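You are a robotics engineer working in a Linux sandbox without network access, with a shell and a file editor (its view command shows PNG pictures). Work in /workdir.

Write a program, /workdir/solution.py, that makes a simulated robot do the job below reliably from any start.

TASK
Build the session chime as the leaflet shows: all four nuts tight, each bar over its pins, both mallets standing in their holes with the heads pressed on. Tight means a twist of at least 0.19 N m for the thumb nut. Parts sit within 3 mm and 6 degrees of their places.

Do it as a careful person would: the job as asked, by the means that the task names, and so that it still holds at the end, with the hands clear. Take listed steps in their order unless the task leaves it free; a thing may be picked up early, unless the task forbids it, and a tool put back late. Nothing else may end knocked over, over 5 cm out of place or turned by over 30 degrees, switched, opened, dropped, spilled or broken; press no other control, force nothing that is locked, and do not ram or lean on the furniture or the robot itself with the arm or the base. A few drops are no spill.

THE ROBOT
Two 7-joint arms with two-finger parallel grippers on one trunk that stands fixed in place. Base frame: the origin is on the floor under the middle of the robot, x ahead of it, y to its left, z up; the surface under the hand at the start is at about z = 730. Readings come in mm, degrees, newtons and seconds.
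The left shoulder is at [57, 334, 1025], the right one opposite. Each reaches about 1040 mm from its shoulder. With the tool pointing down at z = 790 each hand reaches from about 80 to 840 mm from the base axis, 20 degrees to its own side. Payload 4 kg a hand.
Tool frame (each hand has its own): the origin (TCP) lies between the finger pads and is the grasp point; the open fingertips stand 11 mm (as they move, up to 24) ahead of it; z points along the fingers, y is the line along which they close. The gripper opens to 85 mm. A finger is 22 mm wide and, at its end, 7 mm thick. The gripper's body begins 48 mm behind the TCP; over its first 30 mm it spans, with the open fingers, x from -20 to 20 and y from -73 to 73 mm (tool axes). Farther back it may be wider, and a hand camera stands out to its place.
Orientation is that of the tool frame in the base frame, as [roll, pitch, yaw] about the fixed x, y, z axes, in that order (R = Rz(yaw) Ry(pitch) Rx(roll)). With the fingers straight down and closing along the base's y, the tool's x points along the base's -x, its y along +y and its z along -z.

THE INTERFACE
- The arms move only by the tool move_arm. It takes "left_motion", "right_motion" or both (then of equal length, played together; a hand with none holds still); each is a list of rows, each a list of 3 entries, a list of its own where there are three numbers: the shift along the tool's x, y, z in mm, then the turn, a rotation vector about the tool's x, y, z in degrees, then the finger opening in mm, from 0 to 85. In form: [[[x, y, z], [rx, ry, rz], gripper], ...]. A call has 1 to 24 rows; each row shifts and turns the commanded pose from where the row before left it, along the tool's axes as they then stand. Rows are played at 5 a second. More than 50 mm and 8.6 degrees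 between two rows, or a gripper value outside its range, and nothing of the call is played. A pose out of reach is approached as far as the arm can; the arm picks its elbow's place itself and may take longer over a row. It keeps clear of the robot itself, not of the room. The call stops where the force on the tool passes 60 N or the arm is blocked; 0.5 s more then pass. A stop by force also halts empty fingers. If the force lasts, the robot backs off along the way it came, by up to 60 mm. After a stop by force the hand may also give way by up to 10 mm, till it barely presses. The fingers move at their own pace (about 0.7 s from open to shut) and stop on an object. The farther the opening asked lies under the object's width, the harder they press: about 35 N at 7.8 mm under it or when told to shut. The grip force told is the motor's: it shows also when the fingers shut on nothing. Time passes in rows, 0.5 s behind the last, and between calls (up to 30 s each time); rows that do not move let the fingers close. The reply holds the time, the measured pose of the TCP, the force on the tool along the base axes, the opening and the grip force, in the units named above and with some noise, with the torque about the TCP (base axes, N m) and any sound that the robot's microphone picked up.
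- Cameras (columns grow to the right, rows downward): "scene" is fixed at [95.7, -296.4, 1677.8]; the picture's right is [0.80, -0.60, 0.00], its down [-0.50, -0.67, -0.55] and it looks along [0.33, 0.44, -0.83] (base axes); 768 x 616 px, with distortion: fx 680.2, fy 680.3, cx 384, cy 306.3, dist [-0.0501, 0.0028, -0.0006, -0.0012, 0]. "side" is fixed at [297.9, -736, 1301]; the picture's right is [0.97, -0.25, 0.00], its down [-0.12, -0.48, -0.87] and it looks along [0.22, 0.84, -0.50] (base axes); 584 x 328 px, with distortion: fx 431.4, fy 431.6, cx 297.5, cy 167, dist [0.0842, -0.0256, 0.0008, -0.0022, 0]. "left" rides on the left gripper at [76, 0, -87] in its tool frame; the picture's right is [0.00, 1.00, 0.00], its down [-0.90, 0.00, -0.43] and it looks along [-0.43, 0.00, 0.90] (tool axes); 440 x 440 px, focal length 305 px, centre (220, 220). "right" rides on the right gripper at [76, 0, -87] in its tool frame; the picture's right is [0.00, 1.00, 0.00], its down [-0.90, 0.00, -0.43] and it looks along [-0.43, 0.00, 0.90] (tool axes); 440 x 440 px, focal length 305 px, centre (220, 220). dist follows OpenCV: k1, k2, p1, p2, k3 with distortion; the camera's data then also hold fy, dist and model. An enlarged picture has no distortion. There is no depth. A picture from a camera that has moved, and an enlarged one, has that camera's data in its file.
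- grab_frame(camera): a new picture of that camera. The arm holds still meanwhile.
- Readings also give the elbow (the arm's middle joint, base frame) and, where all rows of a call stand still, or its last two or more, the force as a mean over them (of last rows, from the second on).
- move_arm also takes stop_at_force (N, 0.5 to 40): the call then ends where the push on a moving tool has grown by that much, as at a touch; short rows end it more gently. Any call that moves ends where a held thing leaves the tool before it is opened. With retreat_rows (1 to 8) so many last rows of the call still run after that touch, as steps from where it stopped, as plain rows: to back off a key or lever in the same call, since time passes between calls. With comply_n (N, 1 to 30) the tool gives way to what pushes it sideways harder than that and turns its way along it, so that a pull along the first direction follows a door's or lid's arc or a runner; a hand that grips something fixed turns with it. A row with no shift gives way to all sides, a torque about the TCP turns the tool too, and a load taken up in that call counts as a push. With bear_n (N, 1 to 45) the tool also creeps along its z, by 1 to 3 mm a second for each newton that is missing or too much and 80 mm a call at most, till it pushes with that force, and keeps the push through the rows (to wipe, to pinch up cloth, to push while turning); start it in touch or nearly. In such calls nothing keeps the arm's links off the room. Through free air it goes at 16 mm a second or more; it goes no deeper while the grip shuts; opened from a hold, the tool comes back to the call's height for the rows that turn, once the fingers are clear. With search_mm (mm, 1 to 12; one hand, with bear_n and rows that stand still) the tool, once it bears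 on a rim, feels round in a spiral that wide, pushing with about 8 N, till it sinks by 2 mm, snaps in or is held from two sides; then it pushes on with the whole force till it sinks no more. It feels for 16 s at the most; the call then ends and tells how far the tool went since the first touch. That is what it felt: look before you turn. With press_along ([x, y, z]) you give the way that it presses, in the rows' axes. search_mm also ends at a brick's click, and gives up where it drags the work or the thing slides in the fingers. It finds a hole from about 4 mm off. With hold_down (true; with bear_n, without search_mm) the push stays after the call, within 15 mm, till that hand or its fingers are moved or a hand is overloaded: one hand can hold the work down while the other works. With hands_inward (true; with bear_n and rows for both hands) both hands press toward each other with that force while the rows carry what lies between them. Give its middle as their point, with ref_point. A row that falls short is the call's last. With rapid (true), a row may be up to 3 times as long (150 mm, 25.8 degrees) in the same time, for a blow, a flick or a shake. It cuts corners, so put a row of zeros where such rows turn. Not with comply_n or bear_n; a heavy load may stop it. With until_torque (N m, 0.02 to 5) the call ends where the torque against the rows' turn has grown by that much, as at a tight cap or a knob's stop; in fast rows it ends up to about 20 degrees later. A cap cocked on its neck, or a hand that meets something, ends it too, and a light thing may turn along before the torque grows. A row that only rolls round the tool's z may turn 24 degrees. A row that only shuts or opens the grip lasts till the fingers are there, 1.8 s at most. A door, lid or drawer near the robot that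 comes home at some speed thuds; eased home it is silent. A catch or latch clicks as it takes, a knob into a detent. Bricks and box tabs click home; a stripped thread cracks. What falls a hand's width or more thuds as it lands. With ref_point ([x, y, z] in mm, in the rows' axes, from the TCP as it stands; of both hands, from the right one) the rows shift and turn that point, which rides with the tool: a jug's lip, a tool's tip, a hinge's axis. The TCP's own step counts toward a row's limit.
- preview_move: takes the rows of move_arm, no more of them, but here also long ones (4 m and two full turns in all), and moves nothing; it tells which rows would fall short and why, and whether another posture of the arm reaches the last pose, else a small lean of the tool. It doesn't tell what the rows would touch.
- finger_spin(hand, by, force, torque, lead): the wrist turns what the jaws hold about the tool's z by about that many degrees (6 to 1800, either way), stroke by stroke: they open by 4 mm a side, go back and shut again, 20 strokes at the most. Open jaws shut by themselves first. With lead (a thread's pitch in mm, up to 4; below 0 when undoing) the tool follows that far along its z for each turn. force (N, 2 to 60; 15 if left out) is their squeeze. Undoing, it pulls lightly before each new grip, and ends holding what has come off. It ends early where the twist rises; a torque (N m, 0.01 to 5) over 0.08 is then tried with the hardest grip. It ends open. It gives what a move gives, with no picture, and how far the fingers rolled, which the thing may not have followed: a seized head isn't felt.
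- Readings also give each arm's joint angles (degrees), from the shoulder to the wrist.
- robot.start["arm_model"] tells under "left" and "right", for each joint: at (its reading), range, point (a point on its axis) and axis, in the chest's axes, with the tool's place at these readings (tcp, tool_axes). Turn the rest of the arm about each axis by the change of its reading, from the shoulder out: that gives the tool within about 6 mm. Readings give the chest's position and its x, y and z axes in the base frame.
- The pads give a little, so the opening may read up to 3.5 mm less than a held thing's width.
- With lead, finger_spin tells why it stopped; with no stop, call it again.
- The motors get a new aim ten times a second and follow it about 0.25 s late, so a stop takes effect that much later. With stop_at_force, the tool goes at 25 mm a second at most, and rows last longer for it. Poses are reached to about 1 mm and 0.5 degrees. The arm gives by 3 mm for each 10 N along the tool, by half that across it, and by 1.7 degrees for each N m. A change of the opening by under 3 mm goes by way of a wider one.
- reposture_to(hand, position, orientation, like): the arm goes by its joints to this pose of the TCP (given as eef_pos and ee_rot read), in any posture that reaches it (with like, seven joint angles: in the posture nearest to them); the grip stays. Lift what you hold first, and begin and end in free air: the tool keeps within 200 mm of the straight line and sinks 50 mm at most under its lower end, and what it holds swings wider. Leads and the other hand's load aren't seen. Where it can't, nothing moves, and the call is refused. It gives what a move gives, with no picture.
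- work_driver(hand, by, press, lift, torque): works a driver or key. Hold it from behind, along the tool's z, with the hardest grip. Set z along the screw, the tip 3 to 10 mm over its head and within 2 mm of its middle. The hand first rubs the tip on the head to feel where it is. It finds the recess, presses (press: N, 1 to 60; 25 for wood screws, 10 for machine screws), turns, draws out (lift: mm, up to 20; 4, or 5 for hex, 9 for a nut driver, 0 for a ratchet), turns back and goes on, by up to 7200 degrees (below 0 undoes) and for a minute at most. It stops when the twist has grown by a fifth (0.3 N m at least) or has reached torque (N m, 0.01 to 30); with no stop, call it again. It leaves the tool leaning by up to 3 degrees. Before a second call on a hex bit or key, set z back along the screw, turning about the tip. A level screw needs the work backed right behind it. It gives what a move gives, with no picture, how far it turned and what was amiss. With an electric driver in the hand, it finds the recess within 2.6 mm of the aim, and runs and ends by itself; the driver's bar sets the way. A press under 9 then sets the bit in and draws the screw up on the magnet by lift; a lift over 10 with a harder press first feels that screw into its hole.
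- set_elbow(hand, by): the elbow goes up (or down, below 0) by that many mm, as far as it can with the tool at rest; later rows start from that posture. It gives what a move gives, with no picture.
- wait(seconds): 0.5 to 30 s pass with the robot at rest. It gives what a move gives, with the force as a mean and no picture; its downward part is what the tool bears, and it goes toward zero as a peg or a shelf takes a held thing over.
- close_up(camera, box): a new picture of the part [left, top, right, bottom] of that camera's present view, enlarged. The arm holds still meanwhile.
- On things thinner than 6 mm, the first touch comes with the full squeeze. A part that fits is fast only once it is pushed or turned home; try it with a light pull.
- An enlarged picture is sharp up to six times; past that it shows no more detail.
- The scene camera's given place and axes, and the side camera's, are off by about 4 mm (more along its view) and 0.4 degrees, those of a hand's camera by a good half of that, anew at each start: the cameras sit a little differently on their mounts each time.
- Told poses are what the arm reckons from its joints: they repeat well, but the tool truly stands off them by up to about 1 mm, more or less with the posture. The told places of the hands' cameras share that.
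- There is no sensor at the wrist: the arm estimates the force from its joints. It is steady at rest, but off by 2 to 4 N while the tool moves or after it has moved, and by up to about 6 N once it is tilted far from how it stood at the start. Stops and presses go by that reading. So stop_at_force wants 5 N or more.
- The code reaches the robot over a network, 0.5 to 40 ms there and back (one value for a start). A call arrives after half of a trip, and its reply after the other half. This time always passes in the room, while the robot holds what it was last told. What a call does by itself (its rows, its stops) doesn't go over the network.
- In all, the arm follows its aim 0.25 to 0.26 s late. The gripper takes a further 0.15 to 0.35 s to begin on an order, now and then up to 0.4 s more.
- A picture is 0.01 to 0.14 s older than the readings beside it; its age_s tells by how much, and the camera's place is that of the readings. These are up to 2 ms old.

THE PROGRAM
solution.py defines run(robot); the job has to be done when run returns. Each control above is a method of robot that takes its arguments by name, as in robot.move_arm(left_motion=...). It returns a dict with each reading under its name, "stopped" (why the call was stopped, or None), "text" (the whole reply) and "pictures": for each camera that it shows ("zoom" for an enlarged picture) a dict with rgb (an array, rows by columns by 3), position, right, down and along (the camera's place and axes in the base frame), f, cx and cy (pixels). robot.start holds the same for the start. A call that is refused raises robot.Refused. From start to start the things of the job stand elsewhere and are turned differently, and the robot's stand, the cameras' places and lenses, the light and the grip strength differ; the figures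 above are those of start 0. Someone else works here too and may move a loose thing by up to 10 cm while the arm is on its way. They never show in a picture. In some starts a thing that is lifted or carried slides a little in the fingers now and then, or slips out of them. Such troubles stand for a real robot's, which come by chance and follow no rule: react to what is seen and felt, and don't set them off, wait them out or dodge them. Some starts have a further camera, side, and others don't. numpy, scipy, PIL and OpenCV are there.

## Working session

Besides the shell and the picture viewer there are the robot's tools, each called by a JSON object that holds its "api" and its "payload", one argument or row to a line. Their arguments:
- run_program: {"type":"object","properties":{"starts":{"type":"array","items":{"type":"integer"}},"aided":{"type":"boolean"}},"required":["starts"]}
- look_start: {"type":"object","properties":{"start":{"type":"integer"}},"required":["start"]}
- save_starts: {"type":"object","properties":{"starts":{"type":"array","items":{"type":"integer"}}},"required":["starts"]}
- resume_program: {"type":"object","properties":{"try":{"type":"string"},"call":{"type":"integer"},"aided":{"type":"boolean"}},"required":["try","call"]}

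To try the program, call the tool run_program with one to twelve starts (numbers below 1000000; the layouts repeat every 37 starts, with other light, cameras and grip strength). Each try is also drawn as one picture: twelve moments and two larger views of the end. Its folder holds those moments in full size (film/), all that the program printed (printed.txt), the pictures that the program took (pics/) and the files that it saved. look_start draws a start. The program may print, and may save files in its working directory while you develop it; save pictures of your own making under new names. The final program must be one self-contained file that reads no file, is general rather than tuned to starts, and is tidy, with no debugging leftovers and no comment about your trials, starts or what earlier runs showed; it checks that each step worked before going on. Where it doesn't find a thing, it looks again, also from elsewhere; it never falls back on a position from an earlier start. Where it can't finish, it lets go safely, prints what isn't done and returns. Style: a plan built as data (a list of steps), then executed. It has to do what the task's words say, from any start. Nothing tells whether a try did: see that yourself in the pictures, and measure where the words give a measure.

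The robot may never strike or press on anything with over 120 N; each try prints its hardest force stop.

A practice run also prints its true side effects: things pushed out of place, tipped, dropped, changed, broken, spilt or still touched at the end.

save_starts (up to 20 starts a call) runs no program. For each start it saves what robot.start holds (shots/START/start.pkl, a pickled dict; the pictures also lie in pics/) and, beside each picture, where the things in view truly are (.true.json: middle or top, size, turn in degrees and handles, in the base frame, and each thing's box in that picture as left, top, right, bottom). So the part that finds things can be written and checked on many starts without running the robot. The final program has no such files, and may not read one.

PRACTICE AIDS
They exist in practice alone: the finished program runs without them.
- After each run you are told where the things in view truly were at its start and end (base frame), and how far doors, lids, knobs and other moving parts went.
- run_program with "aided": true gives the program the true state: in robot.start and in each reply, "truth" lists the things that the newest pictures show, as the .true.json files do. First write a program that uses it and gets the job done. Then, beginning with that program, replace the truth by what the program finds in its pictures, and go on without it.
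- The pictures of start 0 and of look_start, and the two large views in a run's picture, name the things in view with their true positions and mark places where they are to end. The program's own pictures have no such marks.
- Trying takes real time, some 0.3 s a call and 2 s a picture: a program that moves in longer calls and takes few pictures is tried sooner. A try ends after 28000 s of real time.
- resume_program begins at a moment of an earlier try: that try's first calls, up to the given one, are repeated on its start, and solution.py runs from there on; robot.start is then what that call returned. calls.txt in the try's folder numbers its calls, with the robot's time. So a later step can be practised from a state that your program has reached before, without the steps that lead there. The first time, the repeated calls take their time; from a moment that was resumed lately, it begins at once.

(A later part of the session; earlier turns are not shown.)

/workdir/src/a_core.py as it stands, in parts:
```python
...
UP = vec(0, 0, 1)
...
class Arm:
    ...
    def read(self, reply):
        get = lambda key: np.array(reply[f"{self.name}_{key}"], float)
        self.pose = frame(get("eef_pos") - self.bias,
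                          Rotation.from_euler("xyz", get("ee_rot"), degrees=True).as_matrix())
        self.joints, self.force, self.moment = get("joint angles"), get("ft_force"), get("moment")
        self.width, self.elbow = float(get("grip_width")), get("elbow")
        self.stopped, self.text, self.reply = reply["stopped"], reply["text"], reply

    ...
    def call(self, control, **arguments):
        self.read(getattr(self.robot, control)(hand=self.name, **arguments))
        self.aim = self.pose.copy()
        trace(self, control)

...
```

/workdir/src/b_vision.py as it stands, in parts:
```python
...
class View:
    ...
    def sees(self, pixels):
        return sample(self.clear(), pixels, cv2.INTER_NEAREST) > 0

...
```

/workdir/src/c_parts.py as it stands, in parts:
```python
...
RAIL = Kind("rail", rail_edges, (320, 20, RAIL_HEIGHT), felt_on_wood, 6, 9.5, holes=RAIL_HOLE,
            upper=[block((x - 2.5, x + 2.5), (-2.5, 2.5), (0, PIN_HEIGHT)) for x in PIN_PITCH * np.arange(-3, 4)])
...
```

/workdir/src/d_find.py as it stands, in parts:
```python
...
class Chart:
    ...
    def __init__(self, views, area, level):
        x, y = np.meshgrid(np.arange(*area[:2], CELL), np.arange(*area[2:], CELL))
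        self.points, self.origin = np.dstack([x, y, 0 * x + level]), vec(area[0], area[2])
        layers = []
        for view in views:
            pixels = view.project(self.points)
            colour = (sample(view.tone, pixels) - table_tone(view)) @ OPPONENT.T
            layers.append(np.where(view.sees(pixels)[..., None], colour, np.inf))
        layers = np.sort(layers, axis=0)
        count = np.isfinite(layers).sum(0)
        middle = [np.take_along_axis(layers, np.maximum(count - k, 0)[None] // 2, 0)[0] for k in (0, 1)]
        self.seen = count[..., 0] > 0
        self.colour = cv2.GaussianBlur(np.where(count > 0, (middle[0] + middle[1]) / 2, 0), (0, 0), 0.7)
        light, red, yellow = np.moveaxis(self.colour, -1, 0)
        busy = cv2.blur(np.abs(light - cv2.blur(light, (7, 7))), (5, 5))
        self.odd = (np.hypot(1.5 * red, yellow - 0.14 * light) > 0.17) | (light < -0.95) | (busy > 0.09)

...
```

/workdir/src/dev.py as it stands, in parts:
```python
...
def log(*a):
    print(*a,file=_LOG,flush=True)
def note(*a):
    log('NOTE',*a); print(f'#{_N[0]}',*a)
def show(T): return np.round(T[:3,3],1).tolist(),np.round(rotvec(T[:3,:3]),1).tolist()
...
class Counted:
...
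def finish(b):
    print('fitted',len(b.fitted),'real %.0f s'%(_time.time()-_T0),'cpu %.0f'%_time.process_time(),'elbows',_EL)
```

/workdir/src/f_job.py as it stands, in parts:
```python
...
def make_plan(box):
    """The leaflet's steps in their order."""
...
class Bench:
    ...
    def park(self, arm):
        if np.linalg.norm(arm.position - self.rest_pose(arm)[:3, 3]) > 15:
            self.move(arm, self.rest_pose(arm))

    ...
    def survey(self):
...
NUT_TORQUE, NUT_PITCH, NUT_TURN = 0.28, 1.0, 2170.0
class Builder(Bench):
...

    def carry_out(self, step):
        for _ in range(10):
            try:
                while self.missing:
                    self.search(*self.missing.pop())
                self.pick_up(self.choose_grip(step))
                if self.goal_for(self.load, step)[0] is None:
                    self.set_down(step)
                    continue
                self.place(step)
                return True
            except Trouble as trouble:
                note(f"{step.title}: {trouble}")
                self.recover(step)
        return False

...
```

View /workdir/start0/pics/000_scene.png

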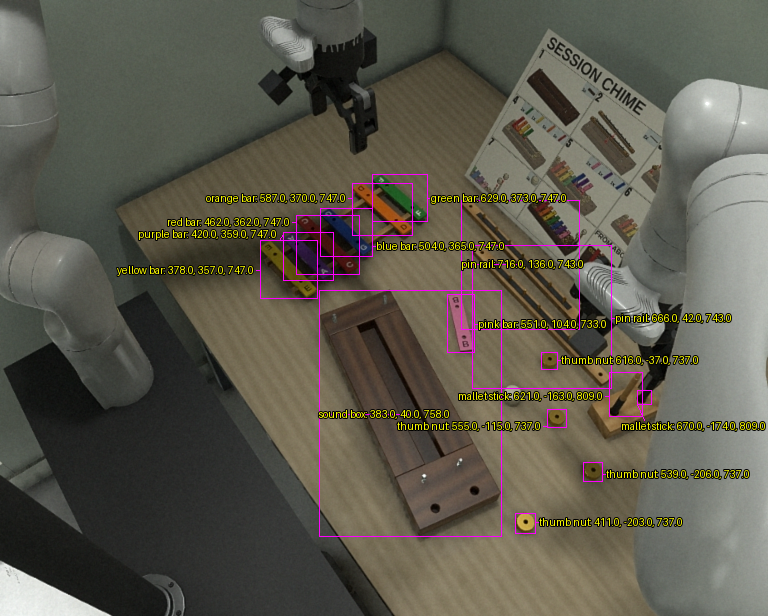

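```bash
cd /workdir
cat > src/x_fast.py <<'E'

def _short(self, arm):
    arm.call("finger_spin", by=120, force=20, torque=NUT_TORQUE, lead=NUT_PITCH)
    arm.opening = arm.width
Builder.tighten = _short
def run(robot):
    robot = Counted(robot)
    builder = Builder(robot)
    builder.survey()
    for step in make_plan(builder.box.pose):
        try:
            if not builder.carry_out(step, 3):
                note("not done:", step.title)
                builder.missing = []
                if step.kind in (RAIL,): break
        except Trouble as t:
            note("FATAL", step.title, t)
            break
    for arm in builder.arms:
        builder.park(arm)
    finish(builder)
E
python3 - <<'E'
import re
p='src/f_job.py'; s=open(p).read()
s=s.replace("def carry_out(self, step):\n        for _ in range(10):","def carry_out(self, step, tries=10):\n        for _ in range(tries):")
open(p,'w').write(s)
p='src/d_find.py'; s=open(p).read()
s=s.replace("layers.append(np.where(view.sees(pixels)[..., None], colour, np.inf))\n        layers = np.sort(layers, axis=0)","layers.append(np.where(view.sees(pixels)[..., None], colour, np.inf).astype(np.float32))\n        layers = np.array(layers)\n        layers.sort(axis=0)")
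open(p,'w').write(s)
p='src/dev.py'; s=open(p).read()
s=s.replace("def note(*a):\n    log('NOTE',*a); print(f'#{_N[0]}',*a)","def note(*a):\n    log('NOTE',*a); print(f'#{_N[0]}',' '.join(map(str,a))[:90])")
s=s.replace("'elbows',_EL)","'elbows %.0f %.0f'%tuple(_EL),'rss',__import__('resource').getrusage(0).ru_maxrss//1000)")
open(p,'w').write(s)
E
cat t14.py; /usr/bin/time -v python3 t14.py 009_start1 2>&1 | egrep -i "maximum res|elapsed"
```

```text
from t9 import *
import time
RUNS=['009_start%d'%s for s in(1,4,5,7,8,11,17,18)]
NAME={'rail':'pin rail','nut':'thumb nut','stick':'mallet stick','box':'sound box'}
ims=[]
for run in RUNS:
    V=loads(run,'survey');T=truth(run);t0=time.time()
    B,sh=find_box(V);b=T['sound box'][0];out=[f"box {sh:.2f} E{np.linalg.norm(B[:2,3]-b['centre'][:2]):.0f} {wrap(heading(B[:,0])-b['yaw']):.0f}"]
    calib(run);parts,C=find_parts(V,WORK_AREA,KIT,posed(B,BOX.solid))
    for kind,n in KIT.items():
        P=[p for p in parts if p.kind is kind];tt=T.get(NAME.get(kind.name,kind.name),[])
        err=max([min([np.linalg.norm(p.pose[:2,3]-t['centre'][:2]) for t in tt] or [0]) for p in P] or [99])
        rest=max([m for m,p in find_parts.all if p.kind is kind and all(gap(posed(p.pose, block((-4, 4), (-4, 4), (-20, 20))),q.solid)>0 for q in parts)] or [0])
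        out.append(f"{kind.name[:3]} {min([p.merit for p in P] or [0]):.2f}/{rest:.2f}"+(f" E{err:.0f}" if err>3 else '')+(' MISSING' if len(P)<n else ''))
    known=np.vstack([find_leaflet(V,C),posed(B,BOX.solid),supports(parts)]+[p.solid for p in parts]);cl,bare=find_clutter(V,C,known)
    print(run,'%.0fs'%(time.time()-t0),len(cl),'; '.join(out))
    im=np.clip(np.exp(C.colour@np.linalg.inv(OPPONENT).T)*np.array([160,140,110])-14,0,255).astype('u1').copy()
    for B,c in((known,(0,255,255)),(cl,(255,0,0))):
        for b,p in zip(B,block_corners(B)): cv2.polylines(im,[cv2.convexHull(((p[:,:2]-C.origin)/CELL).astype('i4'))],True,c if b[5]<100 or c[0]==0 else (255,0,255))
    q=((bare[:,:2]-C.origin)/CELL).astype(int);q=q[(q%10==0).all(1)];im[q[:,1],q[:,0]]=(0,255,0)
    ims.append(np.ascontiguousarray(im.transpose(1,0,2)[::-1,::-1]))
mont([cv2.resize(i,None,fx=.75,fy=.75,interpolation=cv2.INTER_AREA) for i in ims],4,'v/a.png')
```

{"api": "run_program", "payload": {
  "starts": [1,2,3,4,5,7,14,17]
}}

```text
start 1: the program crashed; ended at 80 s after 31 calls; force stops 0; side effects: none; picture: runs/013_start1/film.png
truly, at the start (base frame, mm): sound box middle [471.0, 42.0, 758.0], turned 95.0 degrees; pin rail middle [618.0, 106.0, 743.0], turned -74.0 degrees; pin rail middle [730.0, 101.0, 743.0], turned -88.0 degrees; red bar middle [586.0, 354.0, 747.0], turned -2.0 degrees; orange bar middle [712.0, 350.0, 747.0], turned -2.0 degrees; yellow bar middle [502.0, 357.0, 747.0], turned -2.0 degrees; green bar middle [754.0, 349.0, 747.0], turned -2.0 degrees; blue bar middle [628.0, 353.0, 747.0], turned -2.0 degrees; purple bar middle [544.0, 355.0, 747.0], turned -2.0 degrees; pink bar middle [345.0, 303.0, 733.0], turned 172.0 degrees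; mallet stick middle [641.0, -168.0, 809.0], turned 85.0 degrees; mallet stick middle [691.0, -172.0, 809.0], turned 85.0 degrees; thumb nut middle [566.0, -239.0, 737.0], turned -169.0 degrees; thumb nut middle [781.0, -271.0, 737.0], turned -111.0 degrees; thumb nut middle [484.0, -344.0, 737.0], turned 159.0 degrees; thumb nut middle [402.0, -230.0, 737.0], turned 135.0 degrees
truly, at the end (base frame, mm): sound box middle [471.0, 42.0, 758.0], turned 95.0 degrees; pin rail middle [618.0, 106.0, 743.0], turned -74.0 degrees; pin rail middle [730.0, 101.0, 743.0], turned -88.0 degrees; red bar middle [586.0, 354.0, 747.0], turned -2.0 degrees; orange bar middle [712.0, 350.0, 747.0], turned -2.0 degrees; yellow bar middle [502.0, 357.0, 747.0], turned -2.0 degrees; green bar middle [754.0, 349.0, 747.0], turned -2.0 degrees; blue bar middle [628.0, 353.0, 747.0], turned -2.0 degrees; purple bar middle [544.0, 355.0, 747.0], turned -2.0 degrees; pink bar middle [345.0, 303.0, 733.0], turned 172.0 degrees; mallet stick middle [641.0, -168.0, 809.0], turned 85.0 degrees; mallet stick middle [691.0, -172.0, 809.0], turned 85.0 degrees; thumb nut middle [566.0, -239.0, 737.0], turned -169.0 degrees; thumb nut middle [781.0, -271.0, 737.0], turned -111.0 degrees; thumb nut middle [484.0, -344.0, 737.0], turned 159.0 degrees; thumb nut middle [402.0, -230.0, 737.0], turned 135.0 degrees
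Traceback (most recent call last):
  File "solution.py", line 1599, in run
    builder.survey()
    ~~~~~~~~~~~~~~^^
  File "solution.py", line 1220, in survey
    seen = self.calibrate(arm)
  File "solution.py", line 1206, in calibrate
    raise Trouble("the box is not where it was seen")
<run_path>.Trouble: the box is not where it was seen

start 2: the program ran to its end; ended at 715 s after 428 calls; force stops 0; side effects: none; picture: runs/013_start2/film.png
truly, at the start (base frame, mm): sound box middle [653.0, 30.0, 758.0], turned -89.0 degrees; pin rail middle [769.0, 7.0, 743.0], turned -90.0 degrees; pin rail middle [818.0, 53.0, 743.0], turned -87.0 degrees; red bar middle [616.0, 343.0, 747.0], turned 10.0 degrees; orange bar middle [740.0, 365.0, 747.0], turned 10.0 degrees; yellow bar middle [533.0, 329.0, 747.0], turned 10.0 degrees; green bar middle [781.0, 372.0, 747.0], turned 10.0 degrees; blue bar middle [657.0, 351.0, 747.0], turned 10.0 degrees; purple bar middle [574.0, 336.0, 747.0], turned 10.0 degrees; pink bar middle [470.0, 145.0, 733.0], turned 140.0 degrees; mallet stick middle [667.0, -254.0, 809.0], turned 87.0 degrees; mallet stick middle [717.0, -257.0, 809.0], turned 87.0 degrees; thumb nut middle [530.0, -349.0, 737.0], turned -2.0 degrees; thumb nut middle [756.0, -380.0, 737.0], turned -158.0 degrees; thumb nut middle [417.0, -63.0, 737.0], turned -171.0 degrees; thumb nut middle [525.0, 25.0, 737.0], turned -116.0 degrees
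truly, at the end (base frame, mm): sound box middle [653.0, 30.0, 758.0], turned -89.0 degrees; pin rail middle [688.0, 50.0, 779.0], turned -92.0 degrees; pin rail middle [617.0, 48.0, 779.0], turned -86.0 degrees; red bar middle [651.0, 158.0, 783.0], turned 91.0 degrees; orange bar middle [651.0, 120.0, 783.0], turned 91.0 degrees; yellow bar middle [652.0, 84.0, 783.0], turned 91.0 degrees; green bar middle [653.0, 49.0, 783.0], turned 91.0 degrees; blue bar middle [654.0, 13.0, 783.0], turned 91.0 degrees; purple bar middle [655.0, -23.0, 783.0], turned 91.0 degrees; pink bar middle [656.0, -59.0, 783.0], turned 91.0 degrees; mallet stick middle [687.0, -138.0, 815.0], turned 95.0 degrees; mallet stick middle [627.0, -140.0, 815.0], turned 110.0 degrees; thumb nut middle [683.0, -97.0, 791.0], turned -136.0 degrees; thumb nut middle [756.0, -380.0, 737.0], turned -158.0 degrees; thumb nut middle [605.0, 193.0, 791.0], turned 74.0 degrees; thumb nut middle [692.0, 195.0, 791.0], turned 98.0 degrees
#156 thumb nut 4: no nut can be gripped
#156 thumb nut 4: no nut can be gripped
#156 thumb nut 4: no nut can be gripped
#156 not done: thumb nut 4
#373 mallet head 1: the right arm did not get there (out of reach)
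#386 mallet head 1: the stick is not where it was
#404 mallet head 1: the stick is not where it was
#409 not done: mallet head 1
#427 mallet head 2: the right arm did not get there (out of reach)
#427 mallet head 2: no head can be gripped
#427 mallet head 2: no head can be gripped
#427 not done: mallet head 2
fitted 14 real 1054 s cpu 51 elbows 458 -403 rss 402

start 3: the program crashed; ended at 101 s after 38 calls; force stops 0; side effects: none; picture: runs/013_start3/film.png
truly, at the start (base frame, mm): sound box middle [641.0, 132.0, 758.0], turned -90.0 degrees; pin rail middle [765.0, 165.0, 743.0], turned -89.0 degrees; pin rail middle [826.0, 109.0, 743.0], turned -96.0 degrees; red bar middle [656.0, 419.0, 747.0], turned 5.0 degrees; orange bar middle [781.0, 430.0, 747.0], turned 5.0 degrees; yellow bar middle [572.0, 411.0, 747.0], turned 5.0 degrees; green bar middle [823.0, 433.0, 747.0], turned 5.0 degrees; blue bar middle [698.0, 422.0, 747.0], turned 5.0 degrees; purple bar middle [614.0, 415.0, 747.0], turned 5.0 degrees; pink bar middle [1001.0, 412.0, 733.0], turned -22.0 degrees; mallet stick middle [644.0, -154.0, 809.0], turned 78.0 degrees; mallet stick middle [693.0, -164.0, 809.0], turned 78.0 degrees; thumb nut middle [513.0, 144.0, 737.0], turned -155.0 degrees; thumb nut middle [448.0, -95.0, 737.0], turned -149.0 degrees; thumb nut middle [839.0, -109.0, 737.0], turned -52.0 degrees; thumb nut middle [773.0, -188.0, 737.0], turned -89.0 degrees
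truly, at the end (base frame, mm): sound box middle [641.0, 132.0, 758.0], turned -90.0 degrees; pin rail middle [765.0, 165.0, 743.0], turned -89.0 degrees; pin rail middle [826.0, 109.0, 743.0], turned -96.0 degrees; red bar middle [656.0, 419.0, 747.0], turned 5.0 degrees; orange bar middle [781.0, 430.0, 747.0], turned 5.0 degrees; yellow bar middle [572.0, 411.0, 747.0], turned 5.0 degrees; green bar middle [823.0, 433.0, 747.0], turned 5.0 degrees; blue bar middle [698.0, 422.0, 747.0], turned 5.0 degrees; purple bar middle [614.0, 415.0, 747.0], turned 5.0 degrees; mallet stick middle [644.0, -154.0, 809.0], turned 78.0 degrees; mallet stick middle [693.0, -164.0, 809.0], turned 78.0 degrees; thumb nut middle [513.0, 144.0, 737.0], turned -155.0 degrees; thumb nut middle [448.0, -95.0, 737.0], turned -149.0 degrees; thumb nut middle [839.0, -109.0, 737.0], turned -52.0 degrees; thumb nut middle [773.0, -188.0, 737.0], turned -89.0 degrees; mallet head middle [507.0, 25.0, 741.0], turned 70.0 degrees
Traceback (most recent call last):
  File "solution.py", line 1599, in run
    builder.survey()
    ~~~~~~~~~~~~~~^^
  File "solution.py", line 1220, in survey
    seen = self.calibrate(arm)
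  File "solution.py", line 1195, in calibrate
    views = self.box_views(arm, (-80, 80))
  File "solution.py", line 1188, in box_views
    self.travel(arm, tool, None if self.load else PAD_OPENING)
    ~~~~~~~~~~~^^^^^^^^^^^^^^^^^^^^^^^^^^^^^^^^^^^^^^^^^^^^^^^
  File "solution.py", line 1144, in travel
    self.move(arm, goal, opening)
    ~~~~~~~~~^^^^^^^^^^^^^^^^^^^^
  File "solution.py", line 1156, in move
    arm.go(*goals, opening=opening, step=30 if load else ROW_SHIFT)
    ~~~~~~^^^^^^^^^^^^^^^^^^^^^^^^^^^^^^^^^^^^^^^^^^^^^^^^^^^^^^^^^
  File "solution.py", line 266, in go
    raise Trouble(f"the {self.name} arm did not get there ({self.stopped or 'out of reach'})")
<run_path>.Trouble: the left arm did not get there (out of reach)

start 4: the program ran to its end; ended at 294 s after 154 calls; force stops 0; side effects: none; picture: runs/013_start4/film.png
truly, at the start (base frame, mm): sound box middle [470.0, 9.0, 758.0], turned 172.0 degrees; pin rail middle [714.0, -53.0, 743.0], turned -85.0 degrees; pin rail middle [770.0, -29.0, 743.0], turned -89.0 degrees; red bar middle [696.0, 252.0, 747.0], turned 6.0 degrees; orange bar middle [821.0, 265.0, 747.0], turned 6.0 degrees; yellow bar middle [612.0, 243.0, 747.0], turned 6.0 degrees; green bar middle [863.0, 269.0, 747.0], turned 6.0 degrees; blue bar middle [737.0, 256.0, 747.0], turned 6.0 degrees; purple bar middle [654.0, 247.0, 747.0], turned 6.0 degrees; pink bar middle [486.0, 168.0, 733.0], turned -148.0 degrees; mallet stick middle [645.0, -316.0, 809.0], turned 86.0 degrees; mallet stick middle [695.0, -319.0, 809.0], turned 86.0 degrees; thumb nut middle [548.0, -151.0, 737.0], turned 153.0 degrees; thumb nut middle [430.0, -204.0, 737.0], turned 144.0 degrees; thumb nut middle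 [486.0, -269.0, 737.0], turned -38.0 degrees; thumb nut middle [590.0, -199.0, 737.0], turned -4.0 degrees
truly, at the end (base frame, mm): sound box middle [470.0, 9.0, 758.0], turned 172.0 degrees; pin rail middle [420.0, -300.0, 743.0], turned 139.0 degrees; pin rail middle [770.0, -29.0, 743.0], turned -89.0 degrees; red bar middle [696.0, 252.0, 747.0], turned 6.0 degrees; orange bar middle [821.0, 265.0, 747.0], turned 6.0 degrees; yellow bar middle [612.0, 243.0, 747.0], turned 6.0 degrees; green bar middle [863.0, 269.0, 747.0], turned 6.0 degrees; blue bar middle [737.0, 256.0, 747.0], turned 6.0 degrees; purple bar middle [654.0, 247.0, 747.0], turned 6.0 degrees; pink bar middle [486.0, 168.0, 733.0], turned -148.0 degrees; mallet stick middle [645.0, -316.0, 809.0], turned 86.0 degrees; mallet stick middle [695.0, -319.0, 809.0], turned 86.0 degrees; thumb nut middle [548.0, -151.0, 737.0], turned 153.0 degrees; thumb nut middle [430.0, -204.0, 737.0], turned 144.0 degrees; thumb nut middle [486.0, -269.0, 737.0], turned -38.0 degrees; thumb nut middle [590.0, -199.0, 737.0], turned -4.0 degrees
#77 rail 1: the part does not go onto its seat
#118 rail 1: the part does not go onto its seat
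#148 rail 1: the part does not go onto its seat
#153 not done: rail 1
fitted 0 real 415 s cpu 46 elbows 357 -399 rss 409

start 5: the program ran to its end; ended at 160 s after 65 calls; force stops 0; side effects: none; picture: runs/013_start5/film.png
truly, at the start (base frame, mm): sound box middle [563.0, -33.0, 758.0], turned -89.0 degrees; pin rail middle [659.0, -67.0, 743.0], turned -92.0 degrees; pin rail middle [715.0, 10.0, 743.0], turned -86.0 degrees; red bar middle [568.0, 255.0, 747.0], turned 2.0 degrees; orange bar middle [694.0, 259.0, 747.0], turned 2.0 degrees; yellow bar middle [484.0, 253.0, 747.0], turned 2.0 degrees; green bar middle [736.0, 260.0, 747.0], turned 2.0 degrees; blue bar middle [610.0, 256.0, 747.0], turned 2.0 degrees; purple bar middle [526.0, 254.0, 747.0], turned 2.0 degrees; pink bar middle [827.0, 329.0, 733.0], turned -143.0 degrees; mallet stick middle [589.0, -323.0, 809.0], turned 93.0 degrees; mallet stick middle [639.0, -320.0, 809.0], turned 93.0 degrees; thumb nut middle [467.0, 14.0, 737.0], turned 158.0 degrees; thumb nut middle [351.0, -327.0, 737.0], turned 130.0 degrees; thumb nut middle [440.0, -388.0, 737.0], turned -177.0 degrees; thumb nut middle [376.0, 10.0, 737.0], turned -62.0 degrees
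truly, at the end (base frame, mm): sound box middle [563.0, -33.0, 758.0], turned -89.0 degrees; pin rail middle [659.0, -67.0, 743.0], turned -92.0 degrees; pin rail middle [598.0, -14.0, 779.0], turned -92.0 degrees; red bar middle [568.0, 255.0, 747.0], turned 2.0 degrees; orange bar middle [694.0, 259.0, 747.0], turned 2.0 degrees; yellow bar middle [484.0, 253.0, 747.0], turned 2.0 degrees; green bar middle [736.0, 260.0, 747.0], turned 2.0 degrees; blue bar middle [610.0, 256.0, 747.0], turned 2.0 degrees; purple bar middle [526.0, 254.0, 747.0], turned 2.0 degrees; pink bar middle [827.0, 329.0, 733.0], turned -143.0 degrees; mallet stick middle [589.0, -323.0, 809.0], turned 93.0 degrees; mallet stick middle [639.0, -320.0, 809.0], turned 93.0 degrees; thumb nut middle [467.0, 14.0, 737.0], turned 158.0 degrees; thumb nut middle [351.0, -327.0, 737.0], turned 130.0 degrees; thumb nut middle [440.0, -388.0, 737.0], turned -177.0 degrees; thumb nut middle [376.0, 10.0, 737.0], turned -62.0 degrees
#63 rail 2: no rail can be gripped
#63 rail 2: no rail can be gripped
#63 rail 2: no rail can be gripped
#63 not done: rail 2
fitted 1 real 235 s cpu 44 elbows 433 -412 rss 398

start 7: the program ran to its end; ended at 336 s after 179 calls; force stops 0; side effects: none; picture: runs/013_start7/film.png
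truly, at the start (base frame, mm): sound box middle [537.0, -34.0, 758.0], turned -90.0 degrees; pin rail middle [673.0, 34.0, 743.0], turned -88.0 degrees; pin rail middle [721.0, -62.0, 743.0], turned -90.0 degrees; red bar middle [529.0, 303.0, 747.0], turned -3.0 degrees; orange bar middle [655.0, 298.0, 747.0], turned -3.0 degrees; yellow bar middle [445.0, 307.0, 747.0], turned -3.0 degrees; green bar middle [697.0, 296.0, 747.0], turned -3.0 degrees; blue bar middle [571.0, 302.0, 747.0], turned -3.0 degrees; purple bar middle [487.0, 305.0, 747.0], turned -3.0 degrees; pink bar middle [869.0, 180.0, 733.0], turned 84.0 degrees; mallet stick middle [630.0, -288.0, 809.0], turned 96.0 degrees; mallet stick middle [679.0, -283.0, 809.0], turned 96.0 degrees; thumb nut middle [623.0, -393.0, 737.0], turned -76.0 degrees; thumb nut middle [542.0, -278.0, 737.0], turned -69.0 degrees; thumb nut middle [315.0, -171.0, 737.0], turned -76.0 degrees; thumb nut middle [381.0, -58.0, 737.0], turned 34.0 degrees
truly, at the end (base frame, mm): sound box middle [537.0, -32.0, 758.0], turned -90.0 degrees; pin rail middle [573.0, -14.0, 779.0], turned -93.0 degrees; pin rail middle [691.0, -58.0, 743.0], turned -100.0 degrees; red bar middle [529.0, 303.0, 747.0], turned -3.0 degrees; orange bar middle [655.0, 298.0, 747.0], turned -3.0 degrees; yellow bar middle [445.0, 307.0, 747.0], turned -3.0 degrees; green bar middle [697.0, 296.0, 747.0], turned -3.0 degrees; blue bar middle [571.0, 302.0, 747.0], turned -3.0 degrees; purple bar middle [487.0, 305.0, 747.0], turned -3.0 degrees; mallet stick middle [630.0, -288.0, 809.0], turned 96.0 degrees; mallet stick middle [679.0, -283.0, 809.0], turned 96.0 degrees; thumb nut middle [623.0, -393.0, 737.0], turned -76.0 degrees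; thumb nut middle [542.0, -278.0, 737.0], turned -69.0 degrees; thumb nut middle [315.0, -171.0, 737.0], turned -76.0 degrees; thumb nut middle [381.0, -58.0, 737.0], turned 34.0 degrees; mallet head middle [522.0, -376.0, 741.0], turned 5.0 degrees
#104 rail 2: the part does not go onto its seat
#139 rail 2: the part does not go onto its seat
#172 rail 2: the part does not go onto its seat
#177 not done: rail 2
fitted 1 real 491 s cpu 46 elbows 363 -418 rss 412

start 14: the program crashed; ended at 109 s after 44 calls; force stops 0; side effects: none; picture: runs/013_start14/film.png
truly, at the start (base frame, mm): sound box middle [550.0, -42.0, 758.0], turned -103.0 degrees; pin rail middle [689.0, -77.0, 743.0], turned -92.0 degrees; pin rail middle [762.0, -53.0, 743.0], turned -97.0 degrees; red bar middle [645.0, 262.0, 747.0], turned 12.0 degrees; orange bar middle [769.0, 288.0, 747.0], turned 12.0 degrees; yellow bar middle [563.0, 244.0, 747.0], turned 12.0 degrees; green bar middle [810.0, 297.0, 747.0], turned 12.0 degrees; blue bar middle [687.0, 271.0, 747.0], turned 12.0 degrees; purple bar middle [604.0, 253.0, 747.0], turned 12.0 degrees; pink bar middle [358.0, 142.0, 733.0], turned -68.0 degrees; mallet stick middle [650.0, -284.0, 809.0], turned 93.0 degrees; mallet stick middle [700.0, -281.0, 809.0], turned 93.0 degrees; thumb nut middle [761.0, -348.0, 737.0], turned -96.0 degrees; thumb nut middle [595.0, -401.0, 737.0], turned -150.0 degrees; thumb nut middle [459.0, -381.0, 737.0], turned -132.0 degrees; thumb nut middle [869.0, -323.0, 737.0], turned 92.0 degrees
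truly, at the end (base frame, mm): sound box middle [550.0, -42.0, 758.0], turned -103.0 degrees; pin rail middle [689.0, -77.0, 743.0], turned -92.0 degrees; pin rail middle [762.0, -53.0, 743.0], turned -97.0 degrees; red bar middle [645.0, 262.0, 747.0], turned 12.0 degrees; orange bar middle [769.0, 288.0, 747.0], turned 12.0 degrees; yellow bar middle [563.0, 244.0, 747.0], turned 12.0 degrees; green bar middle [810.0, 297.0, 747.0], turned 12.0 degrees; blue bar middle [687.0, 271.0, 747.0], turned 12.0 degrees; purple bar middle [604.0, 253.0, 747.0], turned 12.0 degrees; pink bar middle [358.0, 142.0, 733.0], turned -68.0 degrees; mallet stick middle [650.0, -284.0, 809.0], turned 93.0 degrees; mallet stick middle [700.0, -281.0, 809.0], turned 93.0 degrees; thumb nut middle [761.0, -348.0, 737.0], turned -96.0 degrees; thumb nut middle [595.0, -401.0, 737.0], turned -150.0 degrees; thumb nut middle [459.0, -381.0, 737.0], turned -132.0 degrees; thumb nut middle [869.0, -323.0, 737.0], turned 92.0 degrees
Traceback (most recent call last):
  File "solution.py", line 1599, in run
    builder.survey()
    ~~~~~~~~~~~~~~^^
  File "solution.py", line 1220, in survey
    seen = self.calibrate(arm)
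  File "solution.py", line 1206, in calibrate
    raise Trouble("the box is not where it was seen")
<run_path>.Trouble: the box is not where it was seen

start 17: the program crashed; ended at 401 s after 211 calls; force stops 0; side effects: bar red is still touched; picture: runs/013_start17/film.png
truly, at the start (base frame, mm): sound box middle [506.0, 29.0, 758.0], turned 95.0 degrees; pin rail middle [662.0, 29.0, 743.0], turned 72.0 degrees; pin rail middle [762.0, 5.0, 743.0], turned -94.0 degrees; red bar middle [557.0, 359.0, 747.0], turned -4.0 degrees; orange bar middle [682.0, 350.0, 747.0], turned -4.0 degrees; yellow bar middle [473.0, 365.0, 747.0], turned -4.0 degrees; green bar middle [724.0, 347.0, 747.0], turned -4.0 degrees; blue bar middle [598.0, 356.0, 747.0], turned -4.0 degrees; purple bar middle [515.0, 362.0, 747.0], turned -4.0 degrees; pink bar middle [946.0, 246.0, 733.0], turned 141.0 degrees; mallet stick middle [685.0, -219.0, 809.0], turned 95.0 degrees; mallet stick middle [735.0, -215.0, 809.0], turned 95.0 degrees; thumb nut middle [680.0, -297.0, 737.0], turned 79.0 degrees; thumb nut middle [565.0, -234.0, 737.0], turned -75.0 degrees; thumb nut middle [732.0, -308.0, 737.0], turned -16.0 degrees; thumb nut middle [733.0, -360.0, 737.0], turned -173.0 degrees
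truly, at the end (base frame, mm): sound box middle [506.0, 29.0, 758.0], turned 95.0 degrees; pin rail middle [473.0, 7.0, 779.0], turned 92.0 degrees; pin rail middle [543.0, 13.0, 779.0], turned -82.0 degrees; red bar middle [535.0, 42.0, 872.0], turned 65.0 degrees; orange bar middle [682.0, 350.0, 747.0], turned -4.0 degrees; yellow bar middle [473.0, 365.0, 747.0], turned -4.0 degrees; green bar middle [724.0, 347.0, 747.0], turned -4.0 degrees; blue bar middle [598.0, 356.0, 747.0], turned -4.0 degrees; purple bar middle [515.0, 362.0, 747.0], turned -4.0 degrees; pink bar middle [946.0, 246.0, 733.0], turned 141.0 degrees; mallet stick middle [685.0, -219.0, 809.0], turned 95.0 degrees; mallet stick middle [735.0, -215.0, 809.0], turned 95.0 degrees; thumb nut middle [563.0, -131.0, 791.0], turned -10.0 degrees; thumb nut middle [523.0, 158.0, 791.0], turned 173.0 degrees; thumb nut middle [468.0, 153.0, 791.0], turned -30.0 degrees; thumb nut middle [477.0, -139.0, 791.0], turned 128.0 degrees
#209 red bar: the left arm did not get there (out of reach)
#210 FATAL red bar the left arm did not get there (out of reach)
Traceback (most recent call last):
  File "solution.py", line 1610, in run
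    builder.park(arm)
    ~~~~~~~~~~~~^^^^^
  File "solution.py", line 1139, in park
    self.move(arm, self.rest_pose(arm))
    ~~~~~~~~~^^^^^^^^^^^^^^^^^^^^^^^^^^
  File "solution.py", line 1156, in move
    arm.go(*goals, opening=opening, step=30 if load else ROW_SHIFT)
    ~~~~~~^^^^^^^^^^^^^^^^^^^^^^^^^^^^^^^^^^^^^^^^^^^^^^^^^^^^^^^^^
  File "solution.py", line 266, in go
    raise Trouble(f"the {self.name} arm did not get there ({self.stopped or 'out of reach'})")
<run_path>.Trouble: the left arm did not get there (out of reach)
```

```bash
cd /workdir && awk 'NR%6==0' mon.txt | head -20; for s in 1 14; do echo == $s; grep -v "^  way" runs/013_start$s/log.txt | tail -16 | cut -c1-200; done; echo == 3; grep -v "^  way" runs/013_start3/log.txt | tail -8 | cut -c1-200
```

```text
20:43:14 259 0.14 0.12 0.16 2/119 2977 1
20:44:44 1674 2.79 0.74 0.36 10/155 3089 17
20:46:15 2129 5.12 2.41 1.02 3/154 3144 15
20:47:45 1590 2.47 2.43 1.16 2/144 3204 11
20:49:15 1349 0.55 1.79 1.05 1/139 3255 9
20:50:45 1094 0.24 1.37 0.96 1/134 3298 8
20:52:15 865 0.11 1.02 0.88 1/129 3349 6
20:53:45 609 0.02 0.75 0.79 2/124 3400 4
20:55:15 604 0.00 0.55 0.71 2/124 3452 3
20:56:45 602 0.06 0.43 0.66 2/123 3494 3
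20:58:15 595 0.14 0.35 0.60 1/123 3536 3
20:59:46 594 0.03 0.26 0.54 2/122 3578 3
21:01:16 358 0.00 0.18 0.49 2/118 3620 2
== 1
  #6 l [600.2, 379.7, 1099.8] yaw -0.1 tilt 31.7 F [2.2, 1.6, 0.0] w 85.3 el [132, 413, 1431] j7 -6  
  #8 l [599.9, 120.3, 1099.5] yaw 0.1 tilt 32.1 F [1.7, 0.7, -0.6] w 85.3 el [211, 334, 1418] j7 -52  
  #10 l [385.4, 119.9, 1119.8] yaw -0.1 tilt 11.8 F [3.0, -1.0, -2.3] w 85.3 el [99, 341, 1444] j7 -45  
  #12 l [270.0, 419.5, 1099.7] yaw -0.1 tilt 0.1 F [0.4, -0.5, 0.0] w 85.3 el [-17, 293, 1437] j7 25  
  #13 r [384.8, -359.9, 1120.1] yaw 0.1 tilt 12.0 F [0.4, -1.2, 1.3] w 85.3 el [10, -313, 1442] j7 10  
  #15 r [599.5, -360.5, 1100.1] yaw -0.1 tilt 31.9 F [0.9, 0.6, 0.5] w 85.3 el [131, -365, 1438] j7 0  
  #17 r [600.3, -110.8, 1100.0] yaw -0.1 tilt 31.9 F [0.5, -0.8, 0.6] w 85.3 el [192, -298, 1423] j7 -46  
  #19 r [385.5, -109.7, 1120.0] yaw 0.1 tilt 12.0 F [0.5, -0.2, -0.3] w 85.3 el [94, -326, 1444] j7 -44  
stock [('pink', 345, 301, 736, 0.86), ('nut', 570, -239, 745, 0.71), ('nut', 488, -345, 745, 0.71), ('gree', 754, 346, 751, 0.71), ('oran', 712, 348, 750, 0.69), ('nut', 785, -271, 745, 0.69), ('purp'
  #21 r [485.6, -111.3, 956.3] yaw -29.9 tilt 0.1 F [-0.8, 0.7, 0.2] w 39.9 el [254, -282, 1395] j7 -65  
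  #23 r [479.7, -108.5, 956.9] yaw 130.0 tilt 0.2 F [-0.7, 0.7, -0.5] w 39.9 el [321, -368, 1353] j7 72  
  #24 r [479.7, -108.4, 957.0] yaw 129.9 tilt 0.2 F [-0.3, 0.5, -0.5] w 39.9 el [321, -367, 1353] j7 72  
  #26 r [454.3, 189.6, 957.1] yaw 155.0 tilt 0.1 F [0.6, 1.4, 0.0] w 39.9 el [345, -104, 1237] j7 86  
  #28 r [461.9, 189.2, 957.6] yaw -5.1 tilt 0.1 F [0.0, 0.5, -0.9] w 39.9 el [316, -90, 1257] j7 -66  
  #29 r [461.9, 189.1, 957.1] yaw -5.0 tilt 0.1 F [0.0, 0.6, 0.4] w 39.9 el [316, -90, 1256] j7 -66  
calibration right [np.float64(0.27), np.float64(0.28)]
== 14
  #23 r [555.4, 87.9, 953.9] yaw 142.2 tilt 9.9 F [0.7, 0.8, 1.3] w 39.6 el [403, -240, 1252] j7 73  
  #24 r [555.4, 88.0, 953.6] yaw 142.1 tilt 9.9 F [0.9, 0.8, 0.7] w 39.6 el [403, -240, 1252] j7 73  
  #26 r [516.8, -182.1, 956.5] yaw 120.0 tilt 0.1 F [-0.9, 1.5, -0.3] w 39.6 el [349, -444, 1309] j7 64  
  #28 r [521.1, -188.3, 957.4] yaw -40.0 tilt 0.2 F [-0.2, 0.8, 0.3] w 39.6 el [279, -353, 1383] j7 -73  
  #29 r [521.0, -188.3, 957.2] yaw -39.9 tilt 0.2 F [-0.1, 1.2, 0.5] w 39.6 el [280, -353, 1383] j7 -73  
calibration right [np.float64(0.49), np.float64(0.2)]
box right ([547.7, -41.0, 765.0], [0.0, -0.0, -102.5]) bias [ 0.    0.   -0.97]
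  #32 r [270.0, -419.2, 1100.5] yaw 0.0 tilt 0.1 F [-1.9, 0.7, 0.6] w 39.6 el [-16, -293, 1437] j7 25  
  #33 l [577.8, 102.1, 957.8] yaw -125.8 tilt 0.0 F [-0.3, 0.7, -1.9] w 40.5 el [312, 247, 1352] j7 98  
  #34 l [578.0, 102.3, 958.3] yaw -125.8 tilt 0.1 F [-0.7, 0.2, -2.4] w 40.5 el [312, 248, 1352] j7 98  
  #36 l [583.8, 108.3, 958.0] yaw 34.2 tilt 0.1 F [0.8, -1.7, -2.4] w 40.5 el [285, 169, 1342] j7 -44  
  #37 l [583.8, 108.4, 958.0] yaw 34.1 tilt 0.1 F [0.5, -2.2, -2.0] w 40.5 el [285, 169, 1342] j7 -44  
  #39 l [498.2, -161.6, 955.1] yaw 9.2 tilt 10.0 F [0.3, -1.7, -3.8] w 40.5 el [228, 79, 1318] j7 -48  
  #41 l [491.0, -165.2, 954.7] yaw -150.9 tilt 10.1 F [-1.3, -1.5, -2.1] w 40.5 el [283, 131, 1321] j7 96  
  #42 l [490.8, -165.5, 953.7] yaw -150.9 tilt 10.1 F [-0.2, -1.2, -1.5] w 40.5 el [283, 131, 1321] j7 96  
calibration left [np.float64(0.27), np.float64(0.25)]
== 3
  #29 r [644.7, -18.3, 959.4] yaw -29.4 tilt 0.1 F [-0.1, -0.2, -1.1] w 40.0 el [359, -151, 1261] j7 -53  
calibration right [np.float64(0.63), np.float64(0.35)]
box right ([641.6, 132.7, 765.1], [0.0, 0.0, -90.2]) bias [ 0.    0.   -0.87]
  #32 r [270.4, -420.3, 1100.0] yaw 0.1 tilt 0.2 F [0.4, 0.3, -0.1] w 40.5 el [-39, -364, 1432] j7 11  
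  #33 l [640.4, 279.4, 957.2] yaw -106.9 tilt 0.1 F [-0.2, 0.1, -1.7] w 40.5 el [396, 474, 1233] j7 69  
  #35 l [644.6, 284.8, 958.0] yaw 52.5 tilt 0.1 F [-1.8, -1.7, -1.5] w 40.5 el [366, 426, 1298] j7 -78  
  #36 l [644.5, 284.8, 957.6] yaw 52.4 tilt 0.1 F [-1.5, -1.8, -1.1] w 40.5 el [366, 426, 1298] j7 -78  
  #38 l [619.9, 49.7, 957.5] yaw 31.1 tilt 8.5 F [-2.3, -0.5, -1.2] w 40.5 el [441, 349, 1203] j7 -93  
```

```bash
cd /workdir && grep -v "^  way" runs/013_start4/log.txt | sed -n '/calibration right/,/#77/p' | cut -c1-170; echo; echo == 7;  grep -v "^  way" runs/013_start7/log.txt | sed -n '/calibration right/,/#104/p' | grep -v "^  #" | cut -c1-170
```

```text
calibration right [np.float64(0.55), np.float64(0.32)]
box right ([471.8, 10.6, 766.1], [0.0, -0.0, 171.9]) bias [0.   0.   0.07]
  #32 r [268.8, -419.5, 1100.4] yaw -0.3 tilt 0.2 F [-1.1, -0.1, -1.0] w 40.1 el [-30, -325, 1436] j7 18  
  #33 l [617.7, -13.5, 958.4] yaw -133.5 tilt 0.1 F [-1.0, 1.1, 1.1] w 40.1 el [365, 173, 1268] j7 98  
  #34 l [617.3, -13.5, 958.1] yaw -133.5 tilt 0.1 F [0.0, 0.9, 0.7] w 40.1 el [365, 173, 1269] j7 98  
  #36 l [624.4, -8.9, 957.2] yaw 26.4 tilt 0.1 F [-0.2, 0.3, 0.9] w 40.1 el [346, 135, 1265] j7 -52  
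  #37 l [624.5, -8.9, 957.2] yaw 26.4 tilt 0.1 F [0.2, 0.4, 1.0] w 40.1 el [346, 135, 1265] j7 -52  
  #39 l [327.3, 32.1, 957.8] yaw 9.0 tilt 0.2 F [-0.2, 0.4, 0.4] w 40.1 el [137, 225, 1425] j7 -53  
  #41 l [319.1, 30.1, 958.1] yaw -150.9 tilt 0.1 F [0.4, 0.1, 0.9] w 40.1 el [176, 263, 1424] j7 94  
  #42 l [319.1, 30.0, 958.1] yaw -150.8 tilt 0.1 F [0.3, 0.6, 0.7] w 40.1 el [176, 263, 1424] j7 94  
calibration left [np.float64(0.85), np.float64(0.34)]
box left ([469.7, 9.4, 766.4], [-0.0, 0.0, 172.1]) bias [-2.1  -1.18  0.35]
stock [('yell', 612, 243, 750, 0.9), ('purp', 654, 247, 751, 0.88), ('blue', 737, 256, 751, 0.86), ('pink', 486, 168, 737, 0.84), ('red ', 695, 252, 751, 0.84), ('gree', 
GRIP rail 1 right ([715.6, -51.7, 743.9], [0.0, -0.0, 95.8]) cost 4/16 roll 0 skew 0 bite 9.5 of 472
  #45 l [270.5, 419.9, 1099.8] yaw 0.3 tilt 0.3 F [-0.7, -0.8, 1.2] w 40.1 el [-28, 321, 1436] j7 19  
  #46 l [270.2, 419.8, 1099.6] yaw 0.1 tilt 0.2 F [0.0, 0.0, 1.0] w 40.1 el [-29, 321, 1436] j7 19  
  #47 r [715.3, -50.9, 827.1] yaw 95.7 tilt 0.2 F [-0.8, -0.7, -0.2] w 28.9 el [434, -189, 1155] j7 71  
  #48 r [715.3, -50.9, 827.1] yaw 95.7 tilt 0.2 F [-0.6, -0.4, -0.6] w 28.9 el [434, -189, 1155] j7 71  
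sight 0.92 ([0.3, 1.3, -1.8], [0.0, -0.0, -0.6])
  #50 r [713.4, -50.8, 778.9] yaw 95.3 tilt 0.1 F [-1.0, -1.2, -0.3] w 28.9 el [438, -191, 1147] j7 70  
sight 0.93 ([-0.4, 0.1, -0.1], [0.0, 0.0, -0.0])
  #52 r [713.7, -51.8, 780.2] yaw 95.3 tilt 0.1 F [-1.7, -0.8, 0.2] w 28.9 el [438, -192, 1148] j7 70  
  #53 r [714.1, -52.8, 756.9] yaw 95.3 tilt 0.1 F [-0.6, -0.2, 1.6] w 28.9 el [441, -191, 1138] j7 70 {'stop_at_force': 7.0} 
sight 0.95 ([-0.4, 0.1, 0.3], [-0.0, 0.0, 0.0])
  #55 r [714.2, -52.8, 757.2] yaw 95.3 tilt 0.1 F [-0.4, -0.3, 1.8] w 20.1 el [441, -191, 1138] j7 70  
  #56 r [713.8, -52.1, 768.4] yaw 95.3 tilt 0.1 F [-0.4, -1.6, -1.6] w 20.1 el [439, -191, 1143] j7 70  
  #57 r [713.9, -52.3, 801.9] yaw 95.3 tilt 0.1 F [-0.6, -1.4, -0.9] w 20.1 el [436, -192, 1155] j7 70  
held 0.92 ([-0.1, 0.1, -0.5], [0.2, 0.4, 0.1]) H [0.2, -0.1, 15.1]
  #59 r [485.5, -27.0, 821.6] yaw -11.1 tilt 0.6 F [0.8, -2.7, -1.5] w 20.1 el [273, -139, 1334] j7 -38  
held 0.89 ([0.1, -0.0, 0.1], [0.0, -0.3, 0.0]) H [0.3, -0.1, 15.0]
box check 0.77 ([0.0, 0.8, -0.2], [0.0, -0.0, 0.2])
  #61 r [485.3, -27.9, 815.8] yaw -10.7 tilt 0.2 F [0.1, -1.6, -0.2] w 20.1 el [276, -139, 1332] j7 -38  
  #62 r [485.4, -27.6, 812.9] yaw -10.7 tilt 0.2 F [-0.3, -1.6, 0.7] w 20.1 el [278, -139, 1330] j7 -38 {'stop_at_force': 7.0} stopped in row 5 (right hand): the force on
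INSERT left 20.1 [0.44 0.26]
  #63 r [485.5, -27.7, 820.5] yaw -10.7 tilt 0.2 F [-0.4, -1.2, -0.3] w 20.1 el [274, -141, 1334] j7 -38  
held 0.86 ([-0.0, -0.0, -0.1], [-0.2, 0.1, 0.1]) H [0.2, -0.0, 15.1]
box check 0.93 ([-0.0, 0.4, 0.3], [-0.0, 0.0, -0.1])
  #65 r [484.8, -28.9, 816.0] yaw -11.2 tilt 0.6 F [-0.3, -0.8, -0.5] w 20.1 el [274, -140, 1334] j7 -38  
  #66 r [484.7, -27.6, 815.8] yaw -10.7 tilt 0.2 F [-0.1, -1.1, -0.3] w 20.1 el [276, -140, 1332] j7 -38  
  #67 r [484.7, -28.6, 816.1] yaw -11.2 tilt 0.6 F [-0.7, -0.7, -0.3] w 20.1 el [274, -140, 1333] j7 -38  
  #68 r [484.2, -28.5, 816.3] yaw -10.7 tilt 0.2 F [-0.3, -0.6, -0.7] w 20.1 el [276, -142, 1333] j7 -37  
  #69 r [485.7, -28.6, 816.5] yaw -11.2 tilt 0.6 F [-0.5, -0.3, -0.9] w 20.1 el [274, -140, 1333] j7 -38  
  #70 r [484.2, -28.0, 816.2] yaw -10.7 tilt 0.2 F [-0.7, -1.7, -0.6] w 20.1 el [275, -140, 1332] j7 -38  
  #71 r [485.0, -28.4, 816.7] yaw -11.2 tilt 0.6 F [-0.8, -1.5, -1.8] w 20.1 el [274, -140, 1333] j7 -38  
  #72 r [485.2, -28.0, 812.7] yaw -11.1 tilt 0.2 F [-0.6, -1.0, -0.2] w 20.1 el [277, -140, 1331] j7 -38 {'stop_at_force': 7.0} stopped in row 5 (right hand): the force o
INSERT left 19.6 [0.37 0.36]
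  #73 r [485.1, -28.3, 821.2] yaw -11.1 tilt 0.2 F [-0.4, -0.9, -2.4] w 20.1 el [274, -142, 1335] j7 -38  
held 0.87 ([-0.2, 0.0, -0.1], [0.1, 0.1, 0.0]) H [0.1, -0.1, 15.1]
box check 0.94 ([0.0, -0.2, 0.2], [-0.0, 0.0, -0.0])
  #75 r [484.7, -28.2, 816.5] yaw -11.1 tilt 0.9 F [-0.2, -0.6, -1.0] w 20.1 el [273, -139, 1333] j7 -38  
  #76 r [484.9, -28.3, 812.9] yaw -11.1 tilt 0.4 F [-0.6, -0.5, 1.4] w 20.1 el [276, -139, 1331] j7 -38 {'stop_at_force': 7.0} stopped in row 5 (right hand): the force on
INSERT left 19.5 [-0.06 -0.06]
  #77 r [484.7, -28.6, 821.0] yaw -11.1 tilt 0.4 F [-0.3, -0.4, -1.7] w 20.1 el [273, -142, 1335] j7 -38  

== 7
calibration right [np.float64(0.79), np.float64(0.27)]
box right ([536.4, -33.8, 763.2], [-0.0, -0.0, -90.0]) bias [ 0.    0.   -2.76]
calibration left [np.float64(0.79), np.float64(0.33)]
box left ([537.3, -34.1, 766.4], [0.0, 0.0, -90.3]) bias [ 0.96 -0.33  0.41]
stock [('nut', 542, -278, 744, 0.87), ('nut', 623, -394, 745, 0.87), ('nut', 315, -171, 744, 0.84), ('nut', 381, -59, 745, 0.78), ('gree', 695, 295, 750, 0.77), ('oran', 
GRIP rail 1 left ([672.8, 33.8, 742.3], [0.0, -0.0, 91.7]) cost 0/7 roll 0 skew 0 bite 9.5 of 551
sight 0.85 ([0.6, 0.9, 0.1], [-0.0, -0.0, -0.0])
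sight 0.91 ([0.0, -0.0, -0.1], [0.0, -0.0, 0.0])
sight 0.91 ([-0.3, 0.0, -0.2], [0.0, -0.0, -0.0])
held 0.89 ([0.3, 0.1, -0.6], [-0.1, -0.7, -0.0]) H [-0.0, -0.0, 15.2]
held 0.88 ([-0.2, -0.0, 0.4], [0.3, 0.3, -0.1]) H [0.2, -0.1, 14.9]
box check 0.92 ([0.0, 0.1, -0.7], [0.0, -0.0, -0.1])
INSERT left 0.7 [0.53 0.11]
PLACED rail 1 0.88 ([0.1, -0.6, 1.5], [0.3, 0.1, -0.1])
GRIP rail 2 right ([721.2, -63.2, 741.3], [0.0, -0.0, 90.0]) cost 4/12 roll 0 skew 0 bite 9.5 of 230
sight 0.89 ([0.0, -0.1, 1.1], [-0.0, 0.0, -0.1])
sight 0.92 ([0.8, 0.0, 1.6], [-0.0, 0.0, -0.0])
sight 0.95 ([0.5, 0.1, 0.5], [-0.0, 0.0, -0.0])
held 0.93 ([0.1, -0.3, -0.0], [0.2, 0.1, 0.1]) H [0.8, -0.0, 15.4]
held 0.95 ([0.0, 0.0, 0.1], [0.1, -0.1, 0.0]) H [0.8, -0.0, 15.3]
box check 0.35 ([-0.7, 0.1, -0.7], [-0.0, -0.0, -0.0])
INSERT left 3.9 [ 0.55 -0.37]
held 0.94 ([0.0, 0.0, 0.0], [0.0, 0.2, 0.0]) H [0.9, -0.0, 15.3]
box check 0.38 ([-0.3, 0.0, -0.4], [-0.0, -0.0, 0.0])
INSERT left 4.3 [0.33 0.1 ]
held 0.95 ([0.0, 0.0, 0.1], [-0.1, -0.0, 0.1]) H [0.9, -0.0, 15.2]
box check 0.38 ([-0.7, -0.0, -0.2], [-0.0, -0.0, 0.0])
INSERT left 4.7 [-0.05 -0.14]
```

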